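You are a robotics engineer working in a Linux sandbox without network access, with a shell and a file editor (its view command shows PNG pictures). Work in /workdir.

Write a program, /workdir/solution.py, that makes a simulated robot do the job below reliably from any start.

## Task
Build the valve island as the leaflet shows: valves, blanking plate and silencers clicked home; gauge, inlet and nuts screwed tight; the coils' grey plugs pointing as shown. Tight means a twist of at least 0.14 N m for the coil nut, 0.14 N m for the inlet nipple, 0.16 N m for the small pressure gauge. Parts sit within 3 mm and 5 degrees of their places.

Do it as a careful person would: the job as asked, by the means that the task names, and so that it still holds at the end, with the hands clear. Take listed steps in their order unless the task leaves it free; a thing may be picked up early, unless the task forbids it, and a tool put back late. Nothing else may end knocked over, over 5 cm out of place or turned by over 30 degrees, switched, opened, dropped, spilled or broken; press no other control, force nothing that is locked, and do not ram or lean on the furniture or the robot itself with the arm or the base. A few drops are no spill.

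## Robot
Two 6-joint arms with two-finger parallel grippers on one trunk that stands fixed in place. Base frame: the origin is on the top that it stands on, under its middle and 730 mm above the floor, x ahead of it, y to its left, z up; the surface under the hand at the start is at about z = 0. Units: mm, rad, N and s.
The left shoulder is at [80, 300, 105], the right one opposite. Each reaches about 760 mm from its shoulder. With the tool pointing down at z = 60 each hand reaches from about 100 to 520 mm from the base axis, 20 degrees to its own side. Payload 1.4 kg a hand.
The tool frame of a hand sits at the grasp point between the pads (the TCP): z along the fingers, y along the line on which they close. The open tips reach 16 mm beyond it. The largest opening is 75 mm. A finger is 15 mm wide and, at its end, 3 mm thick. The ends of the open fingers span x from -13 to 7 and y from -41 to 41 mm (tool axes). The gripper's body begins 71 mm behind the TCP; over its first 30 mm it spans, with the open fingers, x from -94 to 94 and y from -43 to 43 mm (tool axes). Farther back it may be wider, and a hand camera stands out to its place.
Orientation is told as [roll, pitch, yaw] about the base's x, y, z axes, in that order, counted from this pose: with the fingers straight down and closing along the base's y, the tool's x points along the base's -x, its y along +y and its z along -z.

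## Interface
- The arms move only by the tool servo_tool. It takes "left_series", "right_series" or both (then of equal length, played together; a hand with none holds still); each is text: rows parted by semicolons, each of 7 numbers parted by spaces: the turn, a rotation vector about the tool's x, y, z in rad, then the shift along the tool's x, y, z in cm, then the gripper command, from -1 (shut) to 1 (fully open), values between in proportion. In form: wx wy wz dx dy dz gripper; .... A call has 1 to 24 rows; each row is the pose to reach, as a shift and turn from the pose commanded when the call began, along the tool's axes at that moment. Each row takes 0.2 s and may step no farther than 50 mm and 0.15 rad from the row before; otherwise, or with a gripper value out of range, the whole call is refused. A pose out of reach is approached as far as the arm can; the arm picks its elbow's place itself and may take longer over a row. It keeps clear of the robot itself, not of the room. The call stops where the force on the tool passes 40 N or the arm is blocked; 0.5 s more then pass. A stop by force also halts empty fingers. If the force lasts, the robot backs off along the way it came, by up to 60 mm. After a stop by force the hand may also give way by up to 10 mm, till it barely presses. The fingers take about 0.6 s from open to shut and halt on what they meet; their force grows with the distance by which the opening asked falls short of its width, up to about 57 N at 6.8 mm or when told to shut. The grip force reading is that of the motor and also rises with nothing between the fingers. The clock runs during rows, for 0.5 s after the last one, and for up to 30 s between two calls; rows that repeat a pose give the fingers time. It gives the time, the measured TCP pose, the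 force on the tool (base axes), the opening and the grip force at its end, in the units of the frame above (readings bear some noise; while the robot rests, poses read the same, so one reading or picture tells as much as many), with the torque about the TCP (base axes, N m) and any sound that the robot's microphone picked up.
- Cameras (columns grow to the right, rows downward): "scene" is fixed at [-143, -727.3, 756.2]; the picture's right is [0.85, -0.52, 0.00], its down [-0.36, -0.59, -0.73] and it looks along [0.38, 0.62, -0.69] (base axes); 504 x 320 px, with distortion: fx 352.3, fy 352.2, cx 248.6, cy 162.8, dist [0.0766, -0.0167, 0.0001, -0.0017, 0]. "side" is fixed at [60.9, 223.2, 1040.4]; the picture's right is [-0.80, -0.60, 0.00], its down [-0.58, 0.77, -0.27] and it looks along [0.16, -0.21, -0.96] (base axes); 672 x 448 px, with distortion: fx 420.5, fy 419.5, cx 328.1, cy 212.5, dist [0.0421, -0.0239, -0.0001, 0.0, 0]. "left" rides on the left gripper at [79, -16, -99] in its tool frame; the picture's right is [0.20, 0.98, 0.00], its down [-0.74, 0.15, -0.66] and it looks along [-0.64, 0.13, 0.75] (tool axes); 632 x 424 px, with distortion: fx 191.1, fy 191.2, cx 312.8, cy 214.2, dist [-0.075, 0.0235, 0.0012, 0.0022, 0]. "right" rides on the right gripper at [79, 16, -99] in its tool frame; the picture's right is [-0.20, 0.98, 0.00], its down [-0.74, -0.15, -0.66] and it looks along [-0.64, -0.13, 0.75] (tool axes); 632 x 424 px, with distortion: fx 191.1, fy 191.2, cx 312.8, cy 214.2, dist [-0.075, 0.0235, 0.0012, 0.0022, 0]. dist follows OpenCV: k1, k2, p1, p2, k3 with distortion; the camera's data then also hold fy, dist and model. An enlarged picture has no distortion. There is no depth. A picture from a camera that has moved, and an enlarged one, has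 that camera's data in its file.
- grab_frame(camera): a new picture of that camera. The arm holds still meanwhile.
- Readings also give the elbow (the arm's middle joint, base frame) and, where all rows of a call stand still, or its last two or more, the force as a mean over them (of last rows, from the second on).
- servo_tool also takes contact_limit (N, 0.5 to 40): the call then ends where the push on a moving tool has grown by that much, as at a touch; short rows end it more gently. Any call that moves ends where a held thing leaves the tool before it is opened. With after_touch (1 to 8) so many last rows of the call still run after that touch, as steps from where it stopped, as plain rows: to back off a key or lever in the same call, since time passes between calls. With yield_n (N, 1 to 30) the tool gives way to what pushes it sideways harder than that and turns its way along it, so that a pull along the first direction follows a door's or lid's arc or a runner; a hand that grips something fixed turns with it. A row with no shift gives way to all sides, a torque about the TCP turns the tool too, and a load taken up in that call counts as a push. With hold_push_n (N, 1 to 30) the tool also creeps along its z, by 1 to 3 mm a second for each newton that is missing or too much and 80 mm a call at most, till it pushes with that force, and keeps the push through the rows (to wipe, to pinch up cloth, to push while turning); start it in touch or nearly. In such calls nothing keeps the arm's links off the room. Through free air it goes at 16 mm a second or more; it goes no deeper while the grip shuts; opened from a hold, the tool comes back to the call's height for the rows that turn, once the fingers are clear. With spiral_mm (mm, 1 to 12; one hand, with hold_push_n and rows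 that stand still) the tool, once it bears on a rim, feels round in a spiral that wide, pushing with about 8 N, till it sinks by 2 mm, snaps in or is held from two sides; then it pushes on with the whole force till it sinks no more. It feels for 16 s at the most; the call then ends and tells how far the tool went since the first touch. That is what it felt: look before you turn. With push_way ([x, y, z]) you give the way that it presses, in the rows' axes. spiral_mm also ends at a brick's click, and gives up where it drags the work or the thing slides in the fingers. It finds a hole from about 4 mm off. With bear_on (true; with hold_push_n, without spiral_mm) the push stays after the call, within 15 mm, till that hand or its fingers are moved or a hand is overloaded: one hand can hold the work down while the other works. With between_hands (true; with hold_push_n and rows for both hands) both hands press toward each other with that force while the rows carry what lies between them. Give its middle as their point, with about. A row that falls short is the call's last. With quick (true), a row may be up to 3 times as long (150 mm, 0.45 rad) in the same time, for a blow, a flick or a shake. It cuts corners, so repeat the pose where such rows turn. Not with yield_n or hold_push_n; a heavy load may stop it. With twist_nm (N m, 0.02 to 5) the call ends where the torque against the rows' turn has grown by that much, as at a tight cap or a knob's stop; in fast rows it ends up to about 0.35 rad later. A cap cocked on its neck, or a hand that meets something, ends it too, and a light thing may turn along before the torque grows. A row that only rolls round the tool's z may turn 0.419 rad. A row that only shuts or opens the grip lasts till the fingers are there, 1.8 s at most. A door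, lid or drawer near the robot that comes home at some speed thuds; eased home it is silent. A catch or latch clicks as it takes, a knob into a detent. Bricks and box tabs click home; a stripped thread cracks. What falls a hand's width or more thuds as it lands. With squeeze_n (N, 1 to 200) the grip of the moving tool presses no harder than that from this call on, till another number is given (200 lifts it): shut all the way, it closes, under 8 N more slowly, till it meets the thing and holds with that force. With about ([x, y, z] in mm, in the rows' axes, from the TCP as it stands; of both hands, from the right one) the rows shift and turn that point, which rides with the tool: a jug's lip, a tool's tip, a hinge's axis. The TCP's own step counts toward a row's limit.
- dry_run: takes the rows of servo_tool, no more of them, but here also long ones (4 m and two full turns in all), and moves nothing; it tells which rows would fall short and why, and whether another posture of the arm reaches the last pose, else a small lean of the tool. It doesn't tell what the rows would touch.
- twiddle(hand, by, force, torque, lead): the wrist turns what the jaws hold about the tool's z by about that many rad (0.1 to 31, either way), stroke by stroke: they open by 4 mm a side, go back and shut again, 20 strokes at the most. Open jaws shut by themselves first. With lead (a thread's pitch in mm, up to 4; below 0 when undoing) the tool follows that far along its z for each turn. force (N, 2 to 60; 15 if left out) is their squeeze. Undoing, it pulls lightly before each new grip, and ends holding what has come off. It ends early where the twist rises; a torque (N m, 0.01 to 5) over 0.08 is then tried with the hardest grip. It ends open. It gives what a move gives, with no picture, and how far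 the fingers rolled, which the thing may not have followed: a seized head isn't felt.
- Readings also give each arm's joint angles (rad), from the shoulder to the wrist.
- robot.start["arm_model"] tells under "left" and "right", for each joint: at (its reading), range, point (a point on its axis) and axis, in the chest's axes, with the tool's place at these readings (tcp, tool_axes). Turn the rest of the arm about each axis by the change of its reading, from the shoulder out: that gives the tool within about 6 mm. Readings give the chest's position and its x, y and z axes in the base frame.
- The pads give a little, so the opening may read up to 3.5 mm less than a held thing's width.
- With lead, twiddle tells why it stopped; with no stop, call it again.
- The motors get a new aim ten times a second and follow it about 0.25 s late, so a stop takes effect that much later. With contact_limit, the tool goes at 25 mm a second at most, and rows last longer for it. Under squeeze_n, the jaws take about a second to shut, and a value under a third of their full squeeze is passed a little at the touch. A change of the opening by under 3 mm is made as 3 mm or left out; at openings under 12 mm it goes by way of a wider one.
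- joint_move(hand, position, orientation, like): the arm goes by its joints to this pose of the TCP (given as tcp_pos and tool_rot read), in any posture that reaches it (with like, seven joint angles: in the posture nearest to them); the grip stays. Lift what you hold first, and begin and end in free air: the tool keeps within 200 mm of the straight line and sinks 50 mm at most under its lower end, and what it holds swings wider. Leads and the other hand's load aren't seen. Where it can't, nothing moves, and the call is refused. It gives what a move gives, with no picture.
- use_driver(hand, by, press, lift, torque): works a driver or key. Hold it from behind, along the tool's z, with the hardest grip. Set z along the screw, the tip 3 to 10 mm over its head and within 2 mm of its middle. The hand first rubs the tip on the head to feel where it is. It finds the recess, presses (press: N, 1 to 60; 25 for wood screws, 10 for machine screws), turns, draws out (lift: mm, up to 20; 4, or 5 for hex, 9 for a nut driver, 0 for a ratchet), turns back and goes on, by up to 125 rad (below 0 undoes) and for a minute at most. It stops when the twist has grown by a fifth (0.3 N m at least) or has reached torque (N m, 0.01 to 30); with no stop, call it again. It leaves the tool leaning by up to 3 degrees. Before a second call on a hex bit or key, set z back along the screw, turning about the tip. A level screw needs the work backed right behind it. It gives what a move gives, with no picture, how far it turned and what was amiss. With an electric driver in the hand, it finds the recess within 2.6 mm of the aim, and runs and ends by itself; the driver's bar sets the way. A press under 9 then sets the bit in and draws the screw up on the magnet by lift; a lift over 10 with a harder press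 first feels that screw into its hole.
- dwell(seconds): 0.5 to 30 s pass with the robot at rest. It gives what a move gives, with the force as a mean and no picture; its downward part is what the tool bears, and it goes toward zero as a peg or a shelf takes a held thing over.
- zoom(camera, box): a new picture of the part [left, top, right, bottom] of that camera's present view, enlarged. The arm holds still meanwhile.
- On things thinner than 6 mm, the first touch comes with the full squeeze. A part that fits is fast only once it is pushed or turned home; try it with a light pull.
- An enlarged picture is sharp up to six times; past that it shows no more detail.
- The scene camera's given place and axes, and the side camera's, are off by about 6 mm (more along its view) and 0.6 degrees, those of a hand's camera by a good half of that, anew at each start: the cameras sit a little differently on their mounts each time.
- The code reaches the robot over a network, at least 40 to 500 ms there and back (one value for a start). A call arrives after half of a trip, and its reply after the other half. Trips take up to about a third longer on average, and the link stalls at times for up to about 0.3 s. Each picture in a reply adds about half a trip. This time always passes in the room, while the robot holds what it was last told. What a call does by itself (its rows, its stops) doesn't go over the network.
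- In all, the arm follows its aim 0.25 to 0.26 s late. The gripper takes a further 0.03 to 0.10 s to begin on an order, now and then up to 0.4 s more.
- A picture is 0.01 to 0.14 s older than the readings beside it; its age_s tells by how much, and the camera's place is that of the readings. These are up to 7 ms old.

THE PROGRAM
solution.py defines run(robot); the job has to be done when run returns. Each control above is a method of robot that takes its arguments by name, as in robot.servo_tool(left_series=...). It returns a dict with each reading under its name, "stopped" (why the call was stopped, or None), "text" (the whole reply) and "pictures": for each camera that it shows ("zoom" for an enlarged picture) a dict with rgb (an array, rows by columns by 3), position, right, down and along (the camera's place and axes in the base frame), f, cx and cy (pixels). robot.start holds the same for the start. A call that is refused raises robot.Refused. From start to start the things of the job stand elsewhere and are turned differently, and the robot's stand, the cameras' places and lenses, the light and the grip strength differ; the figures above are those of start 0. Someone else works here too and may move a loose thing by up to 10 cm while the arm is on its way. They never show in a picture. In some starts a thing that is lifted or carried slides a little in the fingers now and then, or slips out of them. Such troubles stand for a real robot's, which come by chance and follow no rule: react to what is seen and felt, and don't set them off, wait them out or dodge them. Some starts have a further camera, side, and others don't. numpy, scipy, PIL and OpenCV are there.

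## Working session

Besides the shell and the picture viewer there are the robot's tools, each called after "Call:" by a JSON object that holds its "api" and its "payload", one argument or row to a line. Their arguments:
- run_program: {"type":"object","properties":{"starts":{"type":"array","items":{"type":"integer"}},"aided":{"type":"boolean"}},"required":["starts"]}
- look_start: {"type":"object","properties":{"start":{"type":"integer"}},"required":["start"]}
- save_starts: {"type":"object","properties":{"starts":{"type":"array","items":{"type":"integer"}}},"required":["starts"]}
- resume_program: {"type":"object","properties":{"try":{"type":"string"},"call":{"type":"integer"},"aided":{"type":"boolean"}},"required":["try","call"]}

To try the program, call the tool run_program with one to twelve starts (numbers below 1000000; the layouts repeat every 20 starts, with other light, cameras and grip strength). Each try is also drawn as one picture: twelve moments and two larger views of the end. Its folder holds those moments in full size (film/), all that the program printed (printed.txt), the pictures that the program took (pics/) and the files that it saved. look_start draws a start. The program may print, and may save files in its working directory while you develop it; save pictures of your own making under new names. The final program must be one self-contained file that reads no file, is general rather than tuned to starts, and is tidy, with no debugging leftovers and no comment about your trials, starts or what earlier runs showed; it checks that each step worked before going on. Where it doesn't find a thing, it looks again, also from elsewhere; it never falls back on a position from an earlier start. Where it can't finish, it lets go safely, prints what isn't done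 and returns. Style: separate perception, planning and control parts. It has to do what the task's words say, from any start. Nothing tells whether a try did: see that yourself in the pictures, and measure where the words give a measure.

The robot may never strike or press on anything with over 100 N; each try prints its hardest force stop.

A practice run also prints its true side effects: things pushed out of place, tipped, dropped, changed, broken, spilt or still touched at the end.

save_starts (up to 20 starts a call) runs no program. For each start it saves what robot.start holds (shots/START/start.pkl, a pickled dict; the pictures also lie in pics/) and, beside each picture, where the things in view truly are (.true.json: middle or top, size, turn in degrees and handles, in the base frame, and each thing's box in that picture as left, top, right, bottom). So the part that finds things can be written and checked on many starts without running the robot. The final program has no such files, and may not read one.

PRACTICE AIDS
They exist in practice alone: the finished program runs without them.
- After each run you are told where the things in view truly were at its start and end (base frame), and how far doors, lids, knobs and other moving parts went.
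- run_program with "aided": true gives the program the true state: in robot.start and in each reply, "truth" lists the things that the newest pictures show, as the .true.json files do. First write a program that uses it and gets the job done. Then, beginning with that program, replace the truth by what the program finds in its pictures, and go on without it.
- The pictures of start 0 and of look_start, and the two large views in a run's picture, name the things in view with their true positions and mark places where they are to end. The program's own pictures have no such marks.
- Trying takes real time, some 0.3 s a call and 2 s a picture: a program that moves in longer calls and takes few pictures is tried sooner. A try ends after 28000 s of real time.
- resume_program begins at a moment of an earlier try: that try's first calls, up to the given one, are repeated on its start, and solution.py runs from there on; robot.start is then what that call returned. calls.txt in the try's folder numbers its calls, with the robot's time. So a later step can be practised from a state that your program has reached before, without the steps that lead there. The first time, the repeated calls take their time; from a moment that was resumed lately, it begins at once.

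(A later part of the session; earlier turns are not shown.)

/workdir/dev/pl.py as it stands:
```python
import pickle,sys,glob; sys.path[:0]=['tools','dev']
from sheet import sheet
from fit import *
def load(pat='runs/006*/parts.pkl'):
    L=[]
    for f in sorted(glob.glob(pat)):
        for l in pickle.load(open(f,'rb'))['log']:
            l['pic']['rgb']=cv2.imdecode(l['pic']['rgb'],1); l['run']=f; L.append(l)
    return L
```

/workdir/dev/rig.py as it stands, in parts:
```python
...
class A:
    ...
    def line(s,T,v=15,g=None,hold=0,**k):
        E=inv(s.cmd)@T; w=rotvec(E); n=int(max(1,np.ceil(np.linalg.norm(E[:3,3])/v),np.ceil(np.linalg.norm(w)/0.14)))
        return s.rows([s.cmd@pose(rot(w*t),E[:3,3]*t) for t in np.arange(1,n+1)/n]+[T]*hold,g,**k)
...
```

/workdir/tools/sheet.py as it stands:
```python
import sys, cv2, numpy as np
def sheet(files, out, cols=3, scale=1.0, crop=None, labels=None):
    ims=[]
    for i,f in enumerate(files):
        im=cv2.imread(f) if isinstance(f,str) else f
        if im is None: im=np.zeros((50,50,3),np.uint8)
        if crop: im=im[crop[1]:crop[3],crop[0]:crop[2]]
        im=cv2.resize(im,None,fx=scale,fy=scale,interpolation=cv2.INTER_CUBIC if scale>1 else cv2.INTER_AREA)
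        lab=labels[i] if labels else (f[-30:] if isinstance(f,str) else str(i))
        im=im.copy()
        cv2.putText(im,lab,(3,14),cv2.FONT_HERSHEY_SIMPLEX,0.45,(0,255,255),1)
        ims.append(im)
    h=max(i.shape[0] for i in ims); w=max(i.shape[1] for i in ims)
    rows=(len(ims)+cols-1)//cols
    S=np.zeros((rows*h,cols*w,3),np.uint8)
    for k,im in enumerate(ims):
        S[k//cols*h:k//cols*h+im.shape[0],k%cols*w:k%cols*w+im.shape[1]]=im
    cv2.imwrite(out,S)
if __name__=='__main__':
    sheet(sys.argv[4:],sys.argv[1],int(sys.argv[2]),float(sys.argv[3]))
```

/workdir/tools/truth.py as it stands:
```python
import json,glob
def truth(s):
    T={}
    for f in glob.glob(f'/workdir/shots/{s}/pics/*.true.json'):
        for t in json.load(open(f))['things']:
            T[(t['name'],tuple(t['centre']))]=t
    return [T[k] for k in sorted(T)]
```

```bash
cd /workdir
cat > /tmp/a.py <<'E'
import sys; sys.path[:0]=['tools','dev']
from pl import *
L=load('runs/006*/parts.pkl')
import collections
print(collections.Counter((l['run'][9:16],l['tag']) for l in L))
print(L[5].keys())
from truth import truth
for kind in ('nut','coil','gauge','plate','nipple','silencer','blue','red','green'):
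    print(kind,[(s,round(t.get('tilt',0))) for s in range(20) for t in truth(s) if kind in t['name'] and not(kind=='coil' and 'nut' in t['name']) and abs(t.get('tilt',0))>3])
print(truth(0)[0])
E
python /tmp/a.py
```

```text
Counter({('start26', 'fingers'): 16, ('start27', 'fingers'): 16, ('start35', 'fingers'): 16, ('start26', 'coil nut'): 9, ('start27', 'coil nut'): 9, ('start35', 'coil nut'): 9, ('start26', 'silencer'): 6, ('start27', 'silencer'): 6, ('start35', 'silencer'): 6, ('start26', 'blue valve'): 3, ('start26', 'blanking plate'): 3, ('start26', 'inlet nipple'): 3, ('start26', 'small pressure gauge'): 3, ('start27', 'blue valve'): 3, ('start27', 'green valve'): 3, ('start27', 'blanking plate'): 3, ('start27', 'inlet nipple'): 3, ('start27', 'small pressure gauge'): 3, ('start35', 'blanking plate'): 3, ('start35', 'inlet nipple'): 3, ('start35', 'small pressure gauge'): 3, ('start26', 'green valve'): 2, ('start35', 'red valve'): 1})
dict_keys(['hand', 'tag', 'r', 'pic', 'run'])
nut [(4, 37), (8, 39), (9, 38), (10, 90), (12, 41), (14, 42), (15, 38), (17, 39), (19, 35)]
coil [(0, 24), (1, 90), (7, 111), (7, 90), (9, 22), (12, 90), (17, 5), (18, 76), (18, 22), (19, 90)]
gauge [(4, 21), (5, 180), (9, 47), (15, 90), (18, 90)]
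plate [(5, 13), (6, 90), (7, 90), (18, 15)]
nipple [(0, 84), (1, 90), (2, 90), (3, 90), (4, 81), (5, 90), (6, 90), (7, 90), (8, 90), (9, 90), (10, 90), (11, 90), (12, 90), (13, 90), (14, 90), (15, 90), (16, 90), (17, 90), (18, 90), (19, 90)]
silencer [(0, 91), (0, 91), (1, 91), (1, 91), (2, 91), (2, 91), (3, 91), (3, 91), (4, 91), (4, 91), (5, 91), (5, 92), (6, 91), (6, 91), (7, 91), (7, 91), (8, 91), (8, 91), (9, 91), (9, 91), (10, 91), (10, 91), (11, 91), (11, 91), (12, 91), (12, 91), (13, 92), (13, 97), (14, 91), (14, 91), (15, 91), (15, 91), (16, 92), (16, 90), (17, 91), (17, 91), (18, 91), (18, 91), (19, 91), (19, 91)]
blue [(0, 90), (1, 90), (3, 90), (5, 90), (8, 90), (9, 90), (10, 90), (11, 71), (12, 90), (13, 90), (14, 90), (15, 90), (16, 109), (17, 90), (18, 90), (19, 90)]
red [(0, 90), (1, 90), (2, 90), (3, 90), (4, 90), (5, 90), (6, 86), (7, 90), (8, 90), (9, 90), (10, 74), (11, 90), (12, 90), (13, 90), (14, 90), (15, 90), (16, 90), (17, 90), (18, 90), (19, 90)]
green [(2, 90), (3, 90), (6, 90), (8, 90), (11, 90), (12, 90), (15, 90), (16, 90), (17, 90), (18, 99)]
{'name': 'blanking plate', 'centre': [271.0, -516.0, 17.0], 'size': [25.0, 58.0, 16.0], 'yaw': -153.0, 'tilt': 0, 'foot_top_z': [9.0, 25.0]}
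```

```bash
cd /workdir; cat > /tmp/a.py <<'E'
import sys; sys.path[:0]=['tools','dev']
from pl import *
L=load('runs/006*/parts.pkl')
S=[(i,l) for i,l in enumerate(L) if 'valve' in l['tag'] or 'plate' in l['tag']]
sheet([l['pic']['rgb'][...,::-1] for i,l in S],'v/a.png',5,0.62,labels=[str(i) for i,l in S])
S=[(i,l) for i,l in enumerate(L) if l['tag'] in('inlet nipple','small pressure gauge')]
S+=[(i,l) for i,l in enumerate(L) if l['tag'] in('silencer',)][:6]+[(i,l) for i,l in enumerate(L) if l['tag'] in('coil nut',)][:6]
sheet([l['pic']['rgb'][...,::-1] for i,l in S],'v/b.png',6,0.7,crop=(100,0,532,421),labels=[str(i) for i,l in S])
E
python /tmp/a.py
```

```text
(no output)
```

View /workdir/v/a.png

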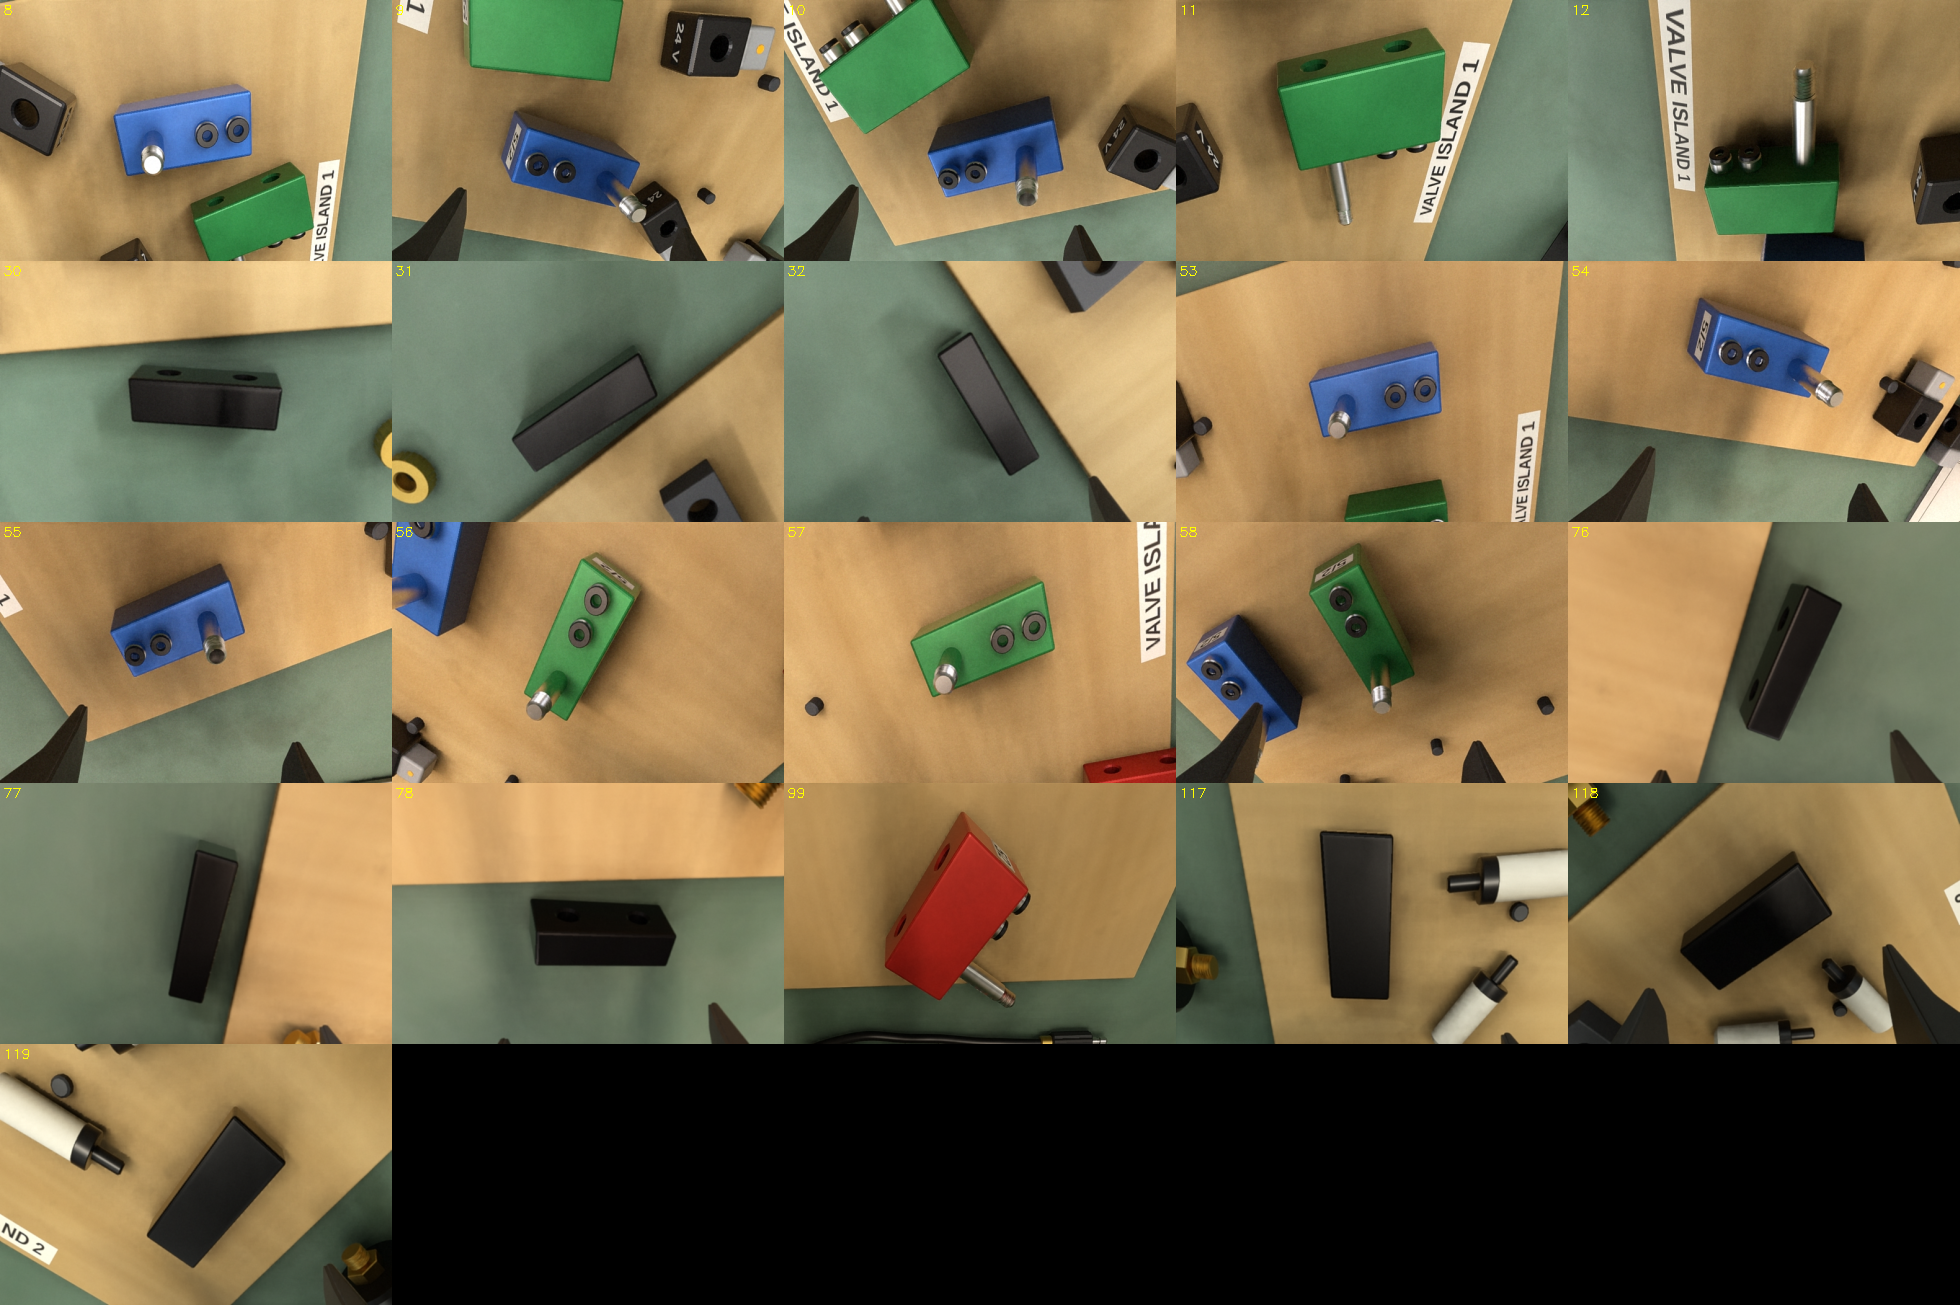

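View /workdir/v/b.png

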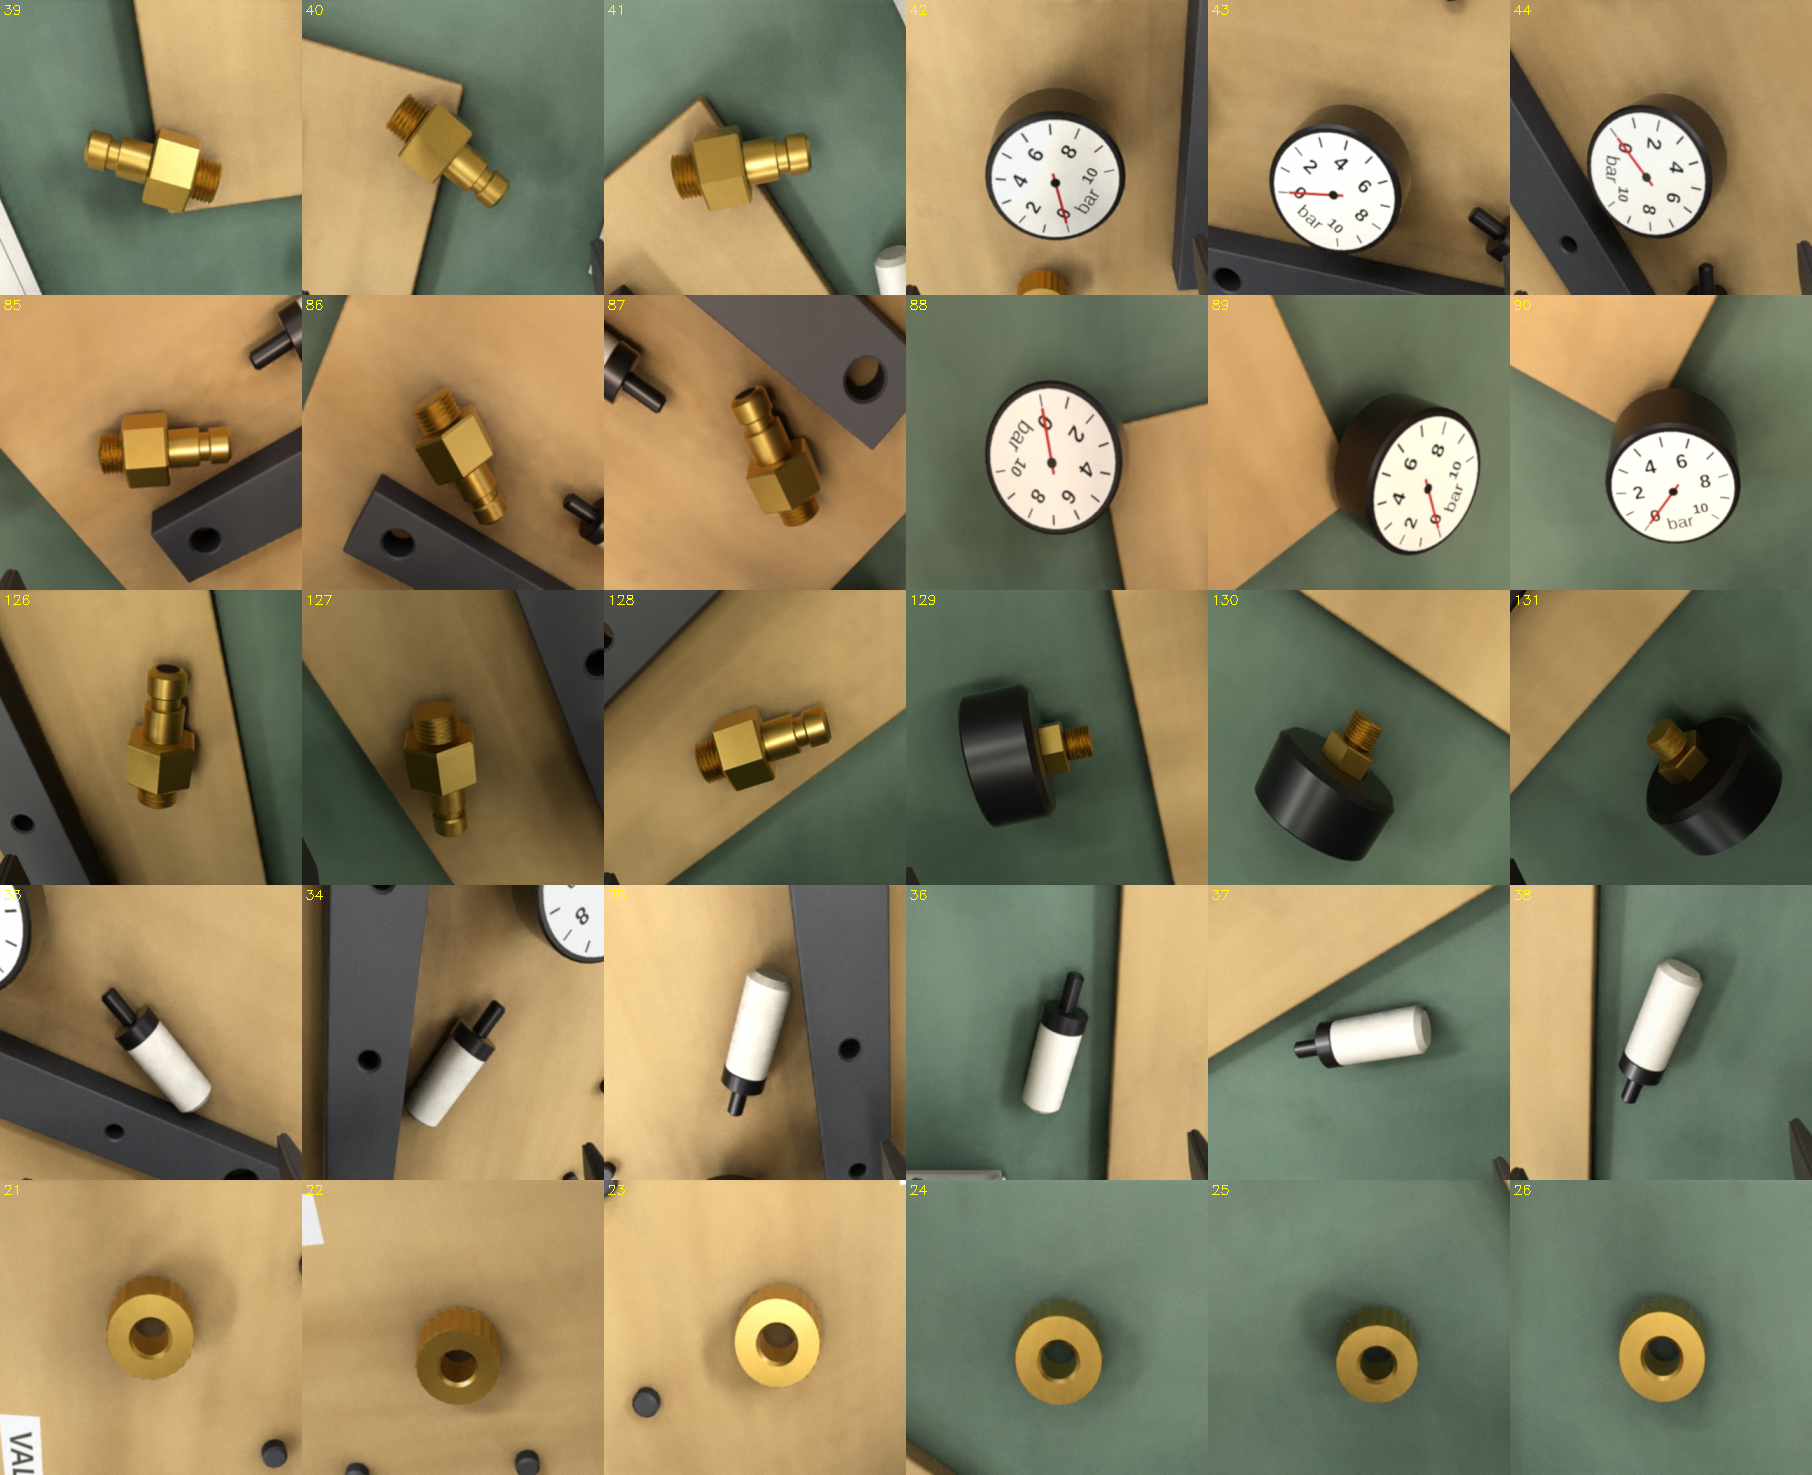

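```bash
mkdir -p /workdir/src; cd /workdir; cat > src/00_head.py <<'E'
"""Builds the valve island with two soft arms and their hand cameras.

Geometry    poses, solid models of the things, the arms' kinematics
Perception  fits the models to pictures, calibrates the arms, finds the parts
Planning    chooses grasps, regrasps and free paths
Control     moves the arms; picks, sets down, clicks in and screws in
Job         the leaflet's steps, each checked before the next

Lengths are in mm, angles in rad, forces in N.  A pose is a 4 x 4 matrix.
"""
from dataclasses import dataclass, field
from functools import cached_property

import cv2
import numpy as np
from scipy.spatial import ConvexHull
from scipy.spatial.transform import Rotation
E
cat > src/10_geometry.py <<'E'
# ======================================================================================
# Geometry: poses
# ======================================================================================

X, Y, Z = np.eye(3)


def norm(vectors):
    return np.linalg.norm(vectors, axis=-1)


def unit(vectors):
    vectors = np.asarray(vectors, float)
    return vectors / np.maximum(norm(vectors), 1e-12)[..., None]


def pose(rotation=np.eye(3), position=(0, 0, 0)):
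    rotation, position = np.asarray(rotation, float), np.asarray(position, float)
    result = np.zeros(np.broadcast_shapes(rotation.shape[:-2], position.shape[:-1]) + (4, 4))
    result[..., :3, :3], result[..., :3, 3], result[..., 3, 3] = rotation, position, 1
    return result


def shift(x, y, z):
    return pose(position=np.stack(np.broadcast_arrays(x, y, z), -1))


def turn(axis, angle=1.0):
    """The pose that turns by angle * axis, a rotation vector."""
    vector = np.asarray(angle, float)[..., None] * np.asarray(axis, float)
    matrix = Rotation.from_rotvec(vector.reshape(-1, 3)).as_matrix()
    return pose(matrix.reshape(vector.shape[:-1] + (3, 3)))


def inverse(poses):
    back = np.swapaxes(poses[..., :3, :3], -1, -2)
    return pose(back, -(back @ poses[..., :3, 3:])[..., 0])


def carry(poses, points):
    """Points of the inner frame, told in the outer one."""
    turned = np.asarray(points, float) @ np.swapaxes(poses[..., :3, :3], -1, -2)
    return turned + (poses[..., :3, 3] if poses.ndim == 2 else poses[..., None, :3, 3])


def as_step(poses):
    """Six numbers for a pose: its shift, then its rotation vector."""
    vector = Rotation.from_matrix(poses[..., :3, :3].reshape(-1, 3, 3)).as_rotvec()
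    return np.concatenate([poses[..., :3, 3], vector.reshape(poses.shape[:-2] + (3,))], -1)


def as_pose(steps):
    steps = np.asarray(steps, float)
    return pose(position=steps[..., :3]) @ turn(steps[..., 3:])


def between(first, second):
    return as_step(inverse(first) @ second)


def moved(poses, vector):
    """The poses shifted along the outer frame's axes."""
    return pose(position=vector) @ poses


def on_table(x, y, yaw, z=0.0):
    return shift(x, y, z) @ turn(Z, yaw)


def yaw_of(poses):
    return np.arctan2(poses[..., 1, 0], poses[..., 0, 0])


def tilt_of(poses):
    return np.arccos(np.clip(poses[..., 2, 2], -1, 1))


def aligning(first, second):
    """The shortest turn that takes one direction into the other."""
    first, second = unit(first), unit(second)
    axis = np.cross(first, second)
    if norm(axis) < 1e-6:
        axis = np.cross(first, X if abs(first[0]) < 0.9 else Y)
    return turn(unit(axis), np.arccos(np.clip(first @ second, -1, 1)))


def circle_steps(count):
    return 2 * np.pi * np.arange(count) / count


def sphere_points(count):
    z = 1 - (2 * np.arange(count) + 1) / count
    angle = np.arange(count) * np.pi * (3 - np.sqrt(5))
    return np.c_[np.sqrt(1 - z * z)[:, None] * np.c_[np.cos(angle), np.sin(angle)], z]


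# ======================================================================================
# Geometry: the arms
# ======================================================================================

# Joints, alike for both arms: heading, shoulder, elbow, wrist pitch, wrist yaw, roll.
SHOULDER = np.array([20.0, 0, 105])
UPPER_ARM = np.array([0.0, 0, 264])
FOREARM = np.array([-60.0, 0, 245])
WRIST = np.array([0.0, 0, 74])
HAND = np.array([44.0, 0, 166.25])
LINKS = [(Z, SHOULDER), (Y, UPPER_ARM), (Y, FOREARM), (Y, WRIST), (X, np.zeros(3)), (Z, HAND)]
JOINT_LOW = np.array([-2.5, -1.53, 0.04, -1.535, -1.53, -2.055])
JOINT_HIGH = np.array([2.5, 2.05, 3.05, 1.535, 1.53, 2.055])
TOOL_DOWN = turn(Y, np.pi)


def link_frames(foot, joints):
    """The frame at the far end of each link; the last one is the tool's."""
    frames = [pose(position=foot)]
    for index, (axis, link) in enumerate(LINKS):
        frames.append(frames[-1] @ turn(axis, joints[..., index]) @ pose(position=link))
    return frames[1:]


def forward(foot, joints):
    return link_frames(foot, joints)[-1]


def backward(foot, tools):
    """Joints for tool poses, with the elbow up; NaN where the arm is too short."""
    wrist = tools[..., :3, 3] - tools[..., :3, :3] @ HAND - foot
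    heading = np.arctan2(wrist[..., 1], wrist[..., 0])
    local = turn(Z, -heading) @ tools
    pitch = np.arctan2(local[..., 0, 2], local[..., 2, 2]) % (2 * np.pi)
    side = -np.arcsin(np.clip(local[..., 1, 2], -1, 1))
    roll = np.arctan2(local[..., 1, 0], local[..., 1, 1])
    out = np.hypot(wrist[..., 0], wrist[..., 1]) - SHOULDER[0] - WRIST[2] * np.sin(pitch)
    up = wrist[..., 2] - SHOULDER[2] - WRIST[2] * np.cos(pitch)
    upper, fore = norm(UPPER_ARM), norm(FOREARM)
    cosine = (out ** 2 + up ** 2 - upper ** 2 - fore ** 2) / (2 * upper * fore)
    bend = np.arccos(np.where(np.abs(cosine) < 1, cosine, np.nan))
    shoulder = np.arctan2(out, up) - np.arctan2(fore * np.sin(bend), upper + fore * np.cos(bend))
    elbow = bend - np.arctan2(FOREARM[0], FOREARM[2])
    return np.stack([heading, shoulder, elbow, pitch - shoulder - elbow, side, roll], -1)


def jacobian(foot, joints):
    """The tool's motion in base axes (shift, then turn) for each joint's."""
    frames = link_frames(foot, joints)
    origins = [np.asarray(foot)] + [frame[:3, 3] for frame in frames[:-1]]
    axes = np.array([frame[:3, :3] @ axis for frame, (axis, _) in zip(frames, LINKS)])
    return np.r_[np.cross(axes, frames[-1][:3, 3] - origins).T, axes.T]


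def joint_margin(joints):
    """How far the joints are from their nearest limit; below 0 when out of reach."""
    return np.nan_to_num(np.minimum(joints - JOINT_LOW, JOINT_HIGH - joints).min(-1), nan=-1.0)
E
cat > src/20_solids.py <<'E'
# ======================================================================================
# Geometry: solid models
# ======================================================================================

class Solid:
    """A convex piece of one material."""

    def __init__(self, corners, material):
        self.corners, self.material = np.asarray(corners, float), material
        hull = ConvexHull(self.corners)
        normals = hull.equations[:, :3]
        self.triangles, self.normals = self.corners[hull.simplices], normals
        self.planes = np.unique(hull.equations.round(5), axis=0)
        self.centre = self.corners.mean(0)
        self.radius = norm(self.corners - self.centre).max()
        edges = {}
        for face, (corner_ids, others) in enumerate(zip(hull.simplices, hull.neighbors)):
            for opposite, other in enumerate(others):
                if other > face and normals[face] @ normals[other] < 0.9999:
                    edges[tuple(sorted(np.delete(corner_ids, opposite)))] = (face, other)
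        self.edges = [(*self.corners[list(ends)], *normals[list(faces)])
                      for ends, faces in sorted(edges.items())]

    def depth(self, points):
        """How far points lie inside; outside, at most their distance, below 0."""
        return -(points @ self.planes[:, :3].T + self.planes[:, 3]).max(-1)

    def hides(self, points, eye, grown):
        hidden = np.zeros(len(points), bool)
        rays = eye - points
        along = np.clip(((self.centre - points) * rays).sum(1) / (rays * rays).sum(1), 0, 1)
        near = norm(points + along[:, None] * rays - self.centre) < self.radius + max(grown, 0)
        if near.any():
            gap = points[near] @ self.planes[:, :3].T + self.planes[:, 3] - grown
            rate = rays[near] @ self.planes[:, :3].T
            rate[np.abs(rate) < 1e-9] = 1e-9
            enter = np.where(rate < 0, -gap / rate, 0).max(1).clip(0)
            hidden[near] = enter < np.where(rate > 0, -gap / rate, 1).min(1).clip(None, 1)
        return hidden


class Mark:
    """A flat convex patch on a face: a hole's mouth, a label."""

    def __init__(self, outline, place, material):
        self.outline, self.place, self.material = np.asarray(outline, float), place, material
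        corners, normal = carry(place, np.c_[outline, np.zeros(len(outline))]), place[:3, 2]
        self.edges = [(*ends, normal, normal) for ends in zip(corners, np.roll(corners, -1, 0))]

    def covers(self, points):
        local = carry(inverse(self.place), points)
        planes = ConvexHull(self.outline).equations
        inside = (local[:, :2] @ planes[:, :2].T + planes[:, 2]).max(1) < 0
        return inside & (np.abs(local[:, 2]) < 0.3)


def ring(diameter, sides=24):
    angles = circle_steps(sides)
    return diameter / 2 * np.c_[np.cos(angles), np.sin(angles)]


def rectangle(x0, x1, y0, y1):
    return np.array([[x0, y0], [x1, y0], [x1, y1], [x0, y1]], float)


def loft(material, *levels):
    """The solid through outlines at heights: (outline, z), ..."""
    return Solid(np.vstack([np.c_[line, np.full(len(line), z)] for line, z in levels]), material)


def prism(material, outline, bottom, top):
    return loft(material, (outline, bottom), (outline, top))


def lathe(material, *profile, at=(0, 0), sides=24):
    """The round solid with these (diameter, z) pairs."""
    return loft(material, *[(ring(diameter, sides) + at, z) for diameter, z in profile])


def disc(material, diameter, x, y, z, down=False):
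    return Mark(ring(diameter, 20), shift(x, y, z) @ turn(X, np.pi * down), material)


class Shape:
    """Solids and marks, with points along their edges and on their surface."""

    SIGHTS = sphere_points(150)
    SEEN_POINTS = 128

    def __init__(self, solids, marks=(), spacing=1.5, counts=None):
        self.solids, self.marks = solids, marks
        self.corners = np.concatenate([solid.corners for solid in solids])
        self.centre = (self.corners.min(0) + self.corners.max(0)) / 2
        self.radius = norm(self.corners - self.centre).max()
        edges = np.array([edge for piece in [*solids, *marks] for edge in piece.edges])
        spans = edges[:, 1] - edges[:, 0]
        self.counts = np.ceil(norm(spans) / spacing).astype(int) if counts is None else counts
        owner = np.repeat(np.arange(len(edges)), self.counts)
        share = np.concatenate([(np.arange(count) + 0.5) / count for count in self.counts])
        self.points = edges[owner, 0] + share[:, None] * spans[owner]
        self.tangents, self.lengths = unit(spans)[owner], (norm(spans) / self.counts)[owner]
        self.sides = edges[owner, 2:]
        bend = (self.sides[:, 0] * self.sides[:, 1]).sum(1)
        self.rounded = (bend > 0.9) & (bend < 0.9999)

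    def hides(self, points, eye, grown=-0.15):
        hidden = np.zeros(len(points), bool)
        for solid in self.solids:
            hidden[~hidden] = solid.hides(points[~hidden], eye, grown)
        return hidden

    def depth(self, points):
        return np.max([solid.depth(points) for solid in self.solids], 0)

    def visible_edges(self, eye):
        facing = (self.sides * unit(eye - self.points)[:, None]).sum(2)
        shown = np.flatnonzero(np.where(self.rounded, facing.prod(1) < 0, facing.max(1) > 0.08))
        return shown[~self.hides(self.points[shown], eye)]

    def surface(self, count):
        """Evenly spread surface points, their normals and materials, and the area of each."""
        triangles = np.concatenate([solid.triangles for solid in self.solids])
        normals = np.concatenate([solid.normals for solid in self.solids])
        materials = np.concatenate([[s.material] * len(s.triangles) for s in self.solids])
        areas = norm(np.cross(*np.swapaxes(triangles[:, 1:] - triangles[:, :1], 0, 1))) / 2
        chosen = np.searchsorted(areas.cumsum(), (np.arange(count) + 0.5) / count * areas.sum())
        u, v = (np.arange(count)[:, None] * [0.754877666, 0.569840291] % 1).T
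        shares = np.c_[1 - np.sqrt(u), np.sqrt(u) * (1 - v), np.sqrt(u) * v]
        points, materials = (shares[..., None] * triangles[chosen]).sum(1), materials[chosen]
        for mark in self.marks:
            materials[mark.covers(points)] = mark.material
        return points, normals[chosen], materials, areas.sum() / count

    @cached_property
    def looks(self):
        """For each of SIGHTS: points spread over what is seen, their materials, its area."""
        points, normals, materials, area = self.surface(2500)
        seen, areas = [], []
        for sight in self.SIGHTS:
            weights = (normals @ sight).clip(0)
            front = np.flatnonzero(weights)
            lifted = points[front] + 0.3 * normals[front]
            weights[front[self.hides(lifted, self.centre + 200 * sight)]] = 0
            spread = (np.arange(self.SEEN_POINTS) + 0.5) / self.SEEN_POINTS * weights.sum()
            seen.append(np.searchsorted(weights.cumsum(), spread))
            areas.append(weights.sum() * area)
        seen = np.array(seen)
        return points[seen].astype(np.float32), materials[seen], np.array(areas)
E
cat > build.py <<'E'
import glob,sys
def text(extra=()):
    return '\n\n'.join(open(f).read().rstrip('\n')+'\n' for f in sorted(glob.glob('/workdir/src/*.py'))+list(extra))
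if __name__=='__main__':
    open('/workdir/solution.py','w').write(text(sys.argv[1:]))
E
cat > dev/S.py <<'E'
import glob as _g
for _f in sorted(_g.glob('/workdir/src/*.py')): exec(compile(open(_f).read(),_f,'exec'),globals())
np.set_printoptions(precision=3,suppress=True,linewidth=170)
E
cat > /tmp/a.py <<'E'
import sys,pickle; sys.path[:0]=['tools','dev']
from S import *
L=pickle.load(open('runs/009_start41/parts.pkl','rb'))['log']
for l in L[::4]:
    h=l['hand']; s=-1 if h=='left' else 1; r=l['r']
    T=pose(Rotation.from_euler('xyz',r[h+'_tool_rot']).as_matrix(),r[h+'_tcp_pos'])@TOOL_DOWN
    j=np.array(r[h+'_joint angles'])[[0,1,3,4,5,6]]; j=(j-[0,0,0,0,np.pi/2,0])*[s,1,1,1,s,s]
    foot=np.array([60,-300*s,0.]); q=backward(foot,T); print(h,(q-j)*1000,np.abs(between(T,forward(foot,q))).max())
foot=np.array([0,0,0.])
for z in(10,40,60,80,100,115,130,150):
    out=[]
    for yaw in np.arange(0,2.3,.3):
        r=np.arange(100,700); q=backward(foot,on_table(r,0,yaw,z)@TOOL_DOWN); ok=joint_margin(q)>.06
        out.append((r[ok].min(),r[ok].max()) if ok.any() else (0,0))
    print(z,' '.join('%d-%d'%o for o in out))
D=pickle.load(open('runs/008_start19/fine.pkl','rb'))['log']; print(len(D),D[3])
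E
python /tmp/a.py
```

```text
left [-0.459  0.969 -0.296 -0.13  -0.304 -0.501] 1.4210854715202004e-13
left [-0.371 -0.394  0.816  0.164  0.201  0.629] 1.1368683772161603e-13
left [ 0.148 -0.284  0.088 -1.435  0.405  0.152] 1.7053025658242404e-13
right [ 0.54   0.86  -1.132  1.265 -0.266  0.572] 5.684341886080802e-14
right [ 0.199 -0.778  1.151 -0.771 -0.204 -1.801] 1.1723955140041653e-13
right [ 0.652 -1.106  1.92  -0.669 -0.701 -0.323] 5.684341886080802e-14
10 100-466 100-467 100-473 100-481 100-492 100-505 100-518 100-382
40 100-450 100-451 100-457 100-465 100-476 100-489 100-502 100-382
60 100-436 100-438 100-443 100-451 100-462 100-475 100-488 100-382
80 100-419 100-421 100-426 100-435 100-445 100-458 100-471 100-382
100 100-399 100-400 100-406 100-414 100-425 100-437 100-451 111-382
115 100-380 100-382 100-387 100-395 100-406 104-418 117-432 131-382
130 100-357 100-358 100-363 107-372 117-382 128-395 142-408 156-382
150 138-313 140-315 144-320 152-328 162-339 174-351 187-364 200-377
39 {'tag': 'ramp', 'cmd': array([[ -0.295,  -0.955,  -0.005, 318.001],
       [ -0.955,   0.296,  -0.011, -60.775],
       [  0.013,   0.002,  -1.   ,  98.068],
       [  0.   ,   0.   ,   0.   ,   1.   ]]), 'r': {'stopped': None, 'time_s': 25.7, 'left_tcp_pos': [398.1, 295.4, 115.3], 'left_tool_rot': [-0.009, 0.012, -0.002], 'left_contact_force': [0.3, 0.1, 0.5], 'left_moment': [0.01, 0.0, 0.0], 'left_finger_gap': 74.9, 'left_grip_force': 0.0, 'left_joint angles': [0.009, 0.442, 0.0, 1.325, 1.388, 1.562, 0.007], 'left_elbow': [193.0, 299.1, 344.0], 'right_tcp_pos': [318.4, -61.1, 100.6], 'right_tool_rot': [0.0, -0.001, 1.267], 'right_contact_force': [-1.0, -0.9, -0.5], 'right_moment': [-0.03, 0.0, 0.02], 'right_finger_gap': 74.9, 'right_grip_force': 0.2, 'right_joint angles': [0.801,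 0.463, 0.0, 1.349, 1.328, 1.569, -0.466], 'right_elbow': [156.1, -201.2, 340.9], "right joints allow a turn about the tool's z of": [2.618, -1.571], 'chest position': [0.0, -0.1, 105.0], 'chest axes': [[1.0, 0.0, 0.0], [0.0, 1.0, 0.0], [0.0, 0.0, 1.0]]}, 'pic': {'position': array([ 280.1, -131.9,  199.1]), 'right': array([-0.874,  0.486,  0.001]), 'down': array([0.367, 0.658, 0.658]), 'along': array([ 0.319,  0.576, -0.753]), 'f': 252.2, 'cx': 315.7, 'cy': 329.4, 'age_s': 0.036, 'rgb': array([137,  80,  78, ...,  66,  96, 130], shape=(372681,), dtype=uint8)}}
```

```bash
cd /workdir; cat > /tmp/a.py <<'E'
import sys,pickle; sys.path[:0]=['tools','dev']
from S import *
D=pickle.load(open('runs/008_start19/fine.pkl','rb'))['log']
foot=np.array([60,-300,0.]); E=[];Tq=[]
for l in D:
    r=l['r']; T=pose(Rotation.from_euler('xyz',r['right_tool_rot']).as_matrix(),r['right_tcp_pos'])@TOOL_DOWN
    q=backward(foot,T); qc=backward(foot,l['cmd']); J=jacobian(foot,q); J[:3]/=1000
    tau=J.T@np.r_[r['right_contact_force'],r['right_moment']]; E.append(qc-q); Tq.append(tau)
    if len(E)%2: print(l['tag'],((qc-q)*1000).round(1),tau.round(2),r['right_contact_force'])
E=np.array(E);Tq=np.array(Tq)
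for i in range(6): print(i,np.polyfit(E[:,i],Tq[:,i],1),np.corrcoef(E[:,i],Tq[:,i])[0,1])
E
python /tmp/a.py
```

```text
first [  4.3  14.6 -13.1   6.6   4.   -2.5] [-0.26  0.29  0.59  0.36  0.05 -0.  ] [-0.7, -1.7, -0.9]
rest [  3.6  14.  -11.7   6.7   4.5  -3.2] [-0.   -0.15  0.32  0.45 -0.03  0.04] [-1.3, -1.2, 0.5]
ramp [ 4.7  5.9 -1.6 -1.4  7.6  0.9] [-0.13  0.1   0.61  0.53  0.06  0.01] [-1.4, -1.9, -0.3]
ramp [ 5.2 10.3  1.2  4.8  5.9  5.1] [-0.16 -0.23 -0.12  0.08  0.06 -0.03] [0.3, -0.4, 0.8]
ramp [ 3.6 10.   0.8  4.2  6.4  6. ] [-0.04 -0.17 -0.46 -0.29  0.03 -0.03] [1.2, 1.0, 0.6]
ramp [ 3.9  5.1  1.4  0.5  7.  10.3] [-0.27 -0.06  0.14  0.18  0.13 -0.04] [0.1, -1.1, 0.2]
ramp [-0.9  0.2 -8.9  1.4 -0.4 -1.2] [-0.11  0.05  0.27  0.23 -0.02  0.01] [-0.5, -0.9, -0.1]
ramp [-2.2 -8.5 -1.2 -7.  -1.8 -5. ] [ 0.11  0.35  0.53  0.27 -0.08  0.04] [-1.2, -0.7, -1.0]
ramp [ -5.  -14.8  -3.8  -5.   -6.1 -11.3] [-0.15  0.33  0.51  0.22  0.04  0.02] [-0.7, -1.2, -1.1]
ramp [ -2.4 -14.2  -5.8  -4.6  -2.3  -2.3] [-0.04  0.56  0.31 -0.09 -0.01  0.01] [0.2, 0.1, -1.6]
dither [-3.7 -1.2  4.4 -4.7 -1.7 -4.4] [-0.37  0.15  0.19  0.08  0.17 -0.04] [0.5, -1.0, -0.4]
dither [-3.5 -7.3 -0.9  1.9  0.2 -3.4] [-0.02  0.04  0.13  0.1  -0.01  0.02] [-0.3, -0.3, -0.1]
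dither [-0.3 -5.2  2.9 -8.2  0.4 -0. ] [ 0.14  0.26  0.73  0.52 -0.11  0.09] [-2.1, -1.4, -0.9]
dither [-1.  -1.2 -3.9 -0.6 -0.7  0.7] [-0.22  0.34  0.64  0.42  0.07  0.01] [-0.8, -1.6, -0.9]
dither [ 0.7 -4.  -2.6 -1.2  2.2 -0.9] [-0.27  0.17  0.51  0.38  0.08  0.02] [-0.7, -1.7, -0.5]
dither [ 0.3  0.6 -0.2  1.5  0.6  0.6] [ 0.02 -0.27 -0.26 -0.09  0.01 -0.05] [0.3, 0.2, 0.7]
dither [ 3.8  0.8  2.6 -4.2  0.4 -0.1] [-0.1   0.37  0.88  0.57  0.05  0.04] [-1.8, -2.1, -1.2]
dither [ 0.2 -6.9 10.9 -6.6 -0.8 -1.4] [-0.12  0.14 -0.07 -0.17  0.1  -0.05] [0.8, 0.2, -0.4]
dither [-0.7  0.2 -0.7  2.8  1.6  1.7] [-0.22 -0.09 -0.22 -0.14  0.14 -0.06] [1.0, 0.0, 0.3]
dither [ 1.7 -0.8  5.7  0.6  2.3  0.4] [ 0.22 -0.02 -0.16 -0.12 -0.11 -0.  ] [0.1, 0.9, 0.2]
0 [-14.718  -0.027] -0.3029329169610991
1 [-9.022  0.107] -0.3507763870101092
2 [-22.165   0.194] -0.2710894582001386
3 [-10.437   0.136] -0.1473505975314645
4 [2.796 0.003] 0.14675389790606594
5 [-1.552  0.006] -0.21212880768391712
```

```bash
cd /workdir; cat > /tmp/a.py <<'E'
import sys; sys.path[:0]=['tools','dev']
from pl import *
ims=[];labs=[]
for s in (40,41,44,46):
  L=load(f'runs/009_start{s}/parts.pkl')
  for h in('left','right'):
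    P=np.concatenate([cv2.GaussianBlur(l['pic']['rgb'],(0,0),1).reshape(-1,3) for l in L if l['hand']==h]).astype(np.float32)
    g=np.log(P+8); a=g[:,0]-g[:,1]; b=g[:,2]-g[:,1]; v=g.mean(1)
    for x,y in(((a+1.2)*110,(1.3-b)*110),):
        i=np.clip(y,0,329).astype(int)*330+np.clip(x,0,329).astype(int); n=np.bincount(i,minlength=330*330)
        c=np.stack([np.bincount(i,P[:,k],330*330) for k in(2,1,0)],1)/np.maximum(n,1)[:,None]
        w=np.clip(np.log1p(n)/5,0,1)[:,None]; im=(c*w+(1-w)*255); im[n>8000]=(255,0,255); im=im.reshape(330,330,3).astype(np.uint8)
        cv2.line(im,(132,0),(132,330),(200,200,200)); cv2.line(im,(0,143),(330,143),(200,200,200)); ims.append(im); labs.append(f'{s}{h}')
    print(s,h,[int(l['pic']['rgb'].mean()) for l in L if l['hand']==h])
sheet(ims,'v/a.png',4,1.2,labels=labs)
E
python /tmp/a.py
```

```text
40 left [93, 90, 91, 105, 79, 83, 79, 52, 77, 96, 101, 94]
40 right [90, 96, 86, 102, 85, 98, 93, 94, 93, 123, 102, 91]
41 left [93, 103, 107, 100, 86, 97, 90, 64, 89, 108, 100, 95]
41 right [110, 116, 107, 102, 95, 105, 101, 111, 104, 111, 95, 121]
44 left [80, 88, 120, 93, 86, 97, 83, 65, 81, 103, 112, 104]
44 right [78, 84, 107, 98, 88, 107, 99, 92, 91, 104, 107, 114]
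46 left [88, 89, 106, 104, 82, 93, 83, 54, 80, 90, 110, 89]
46 right [94, 100, 94, 95, 89, 88, 98, 92, 85, 102, 101, 87]
```

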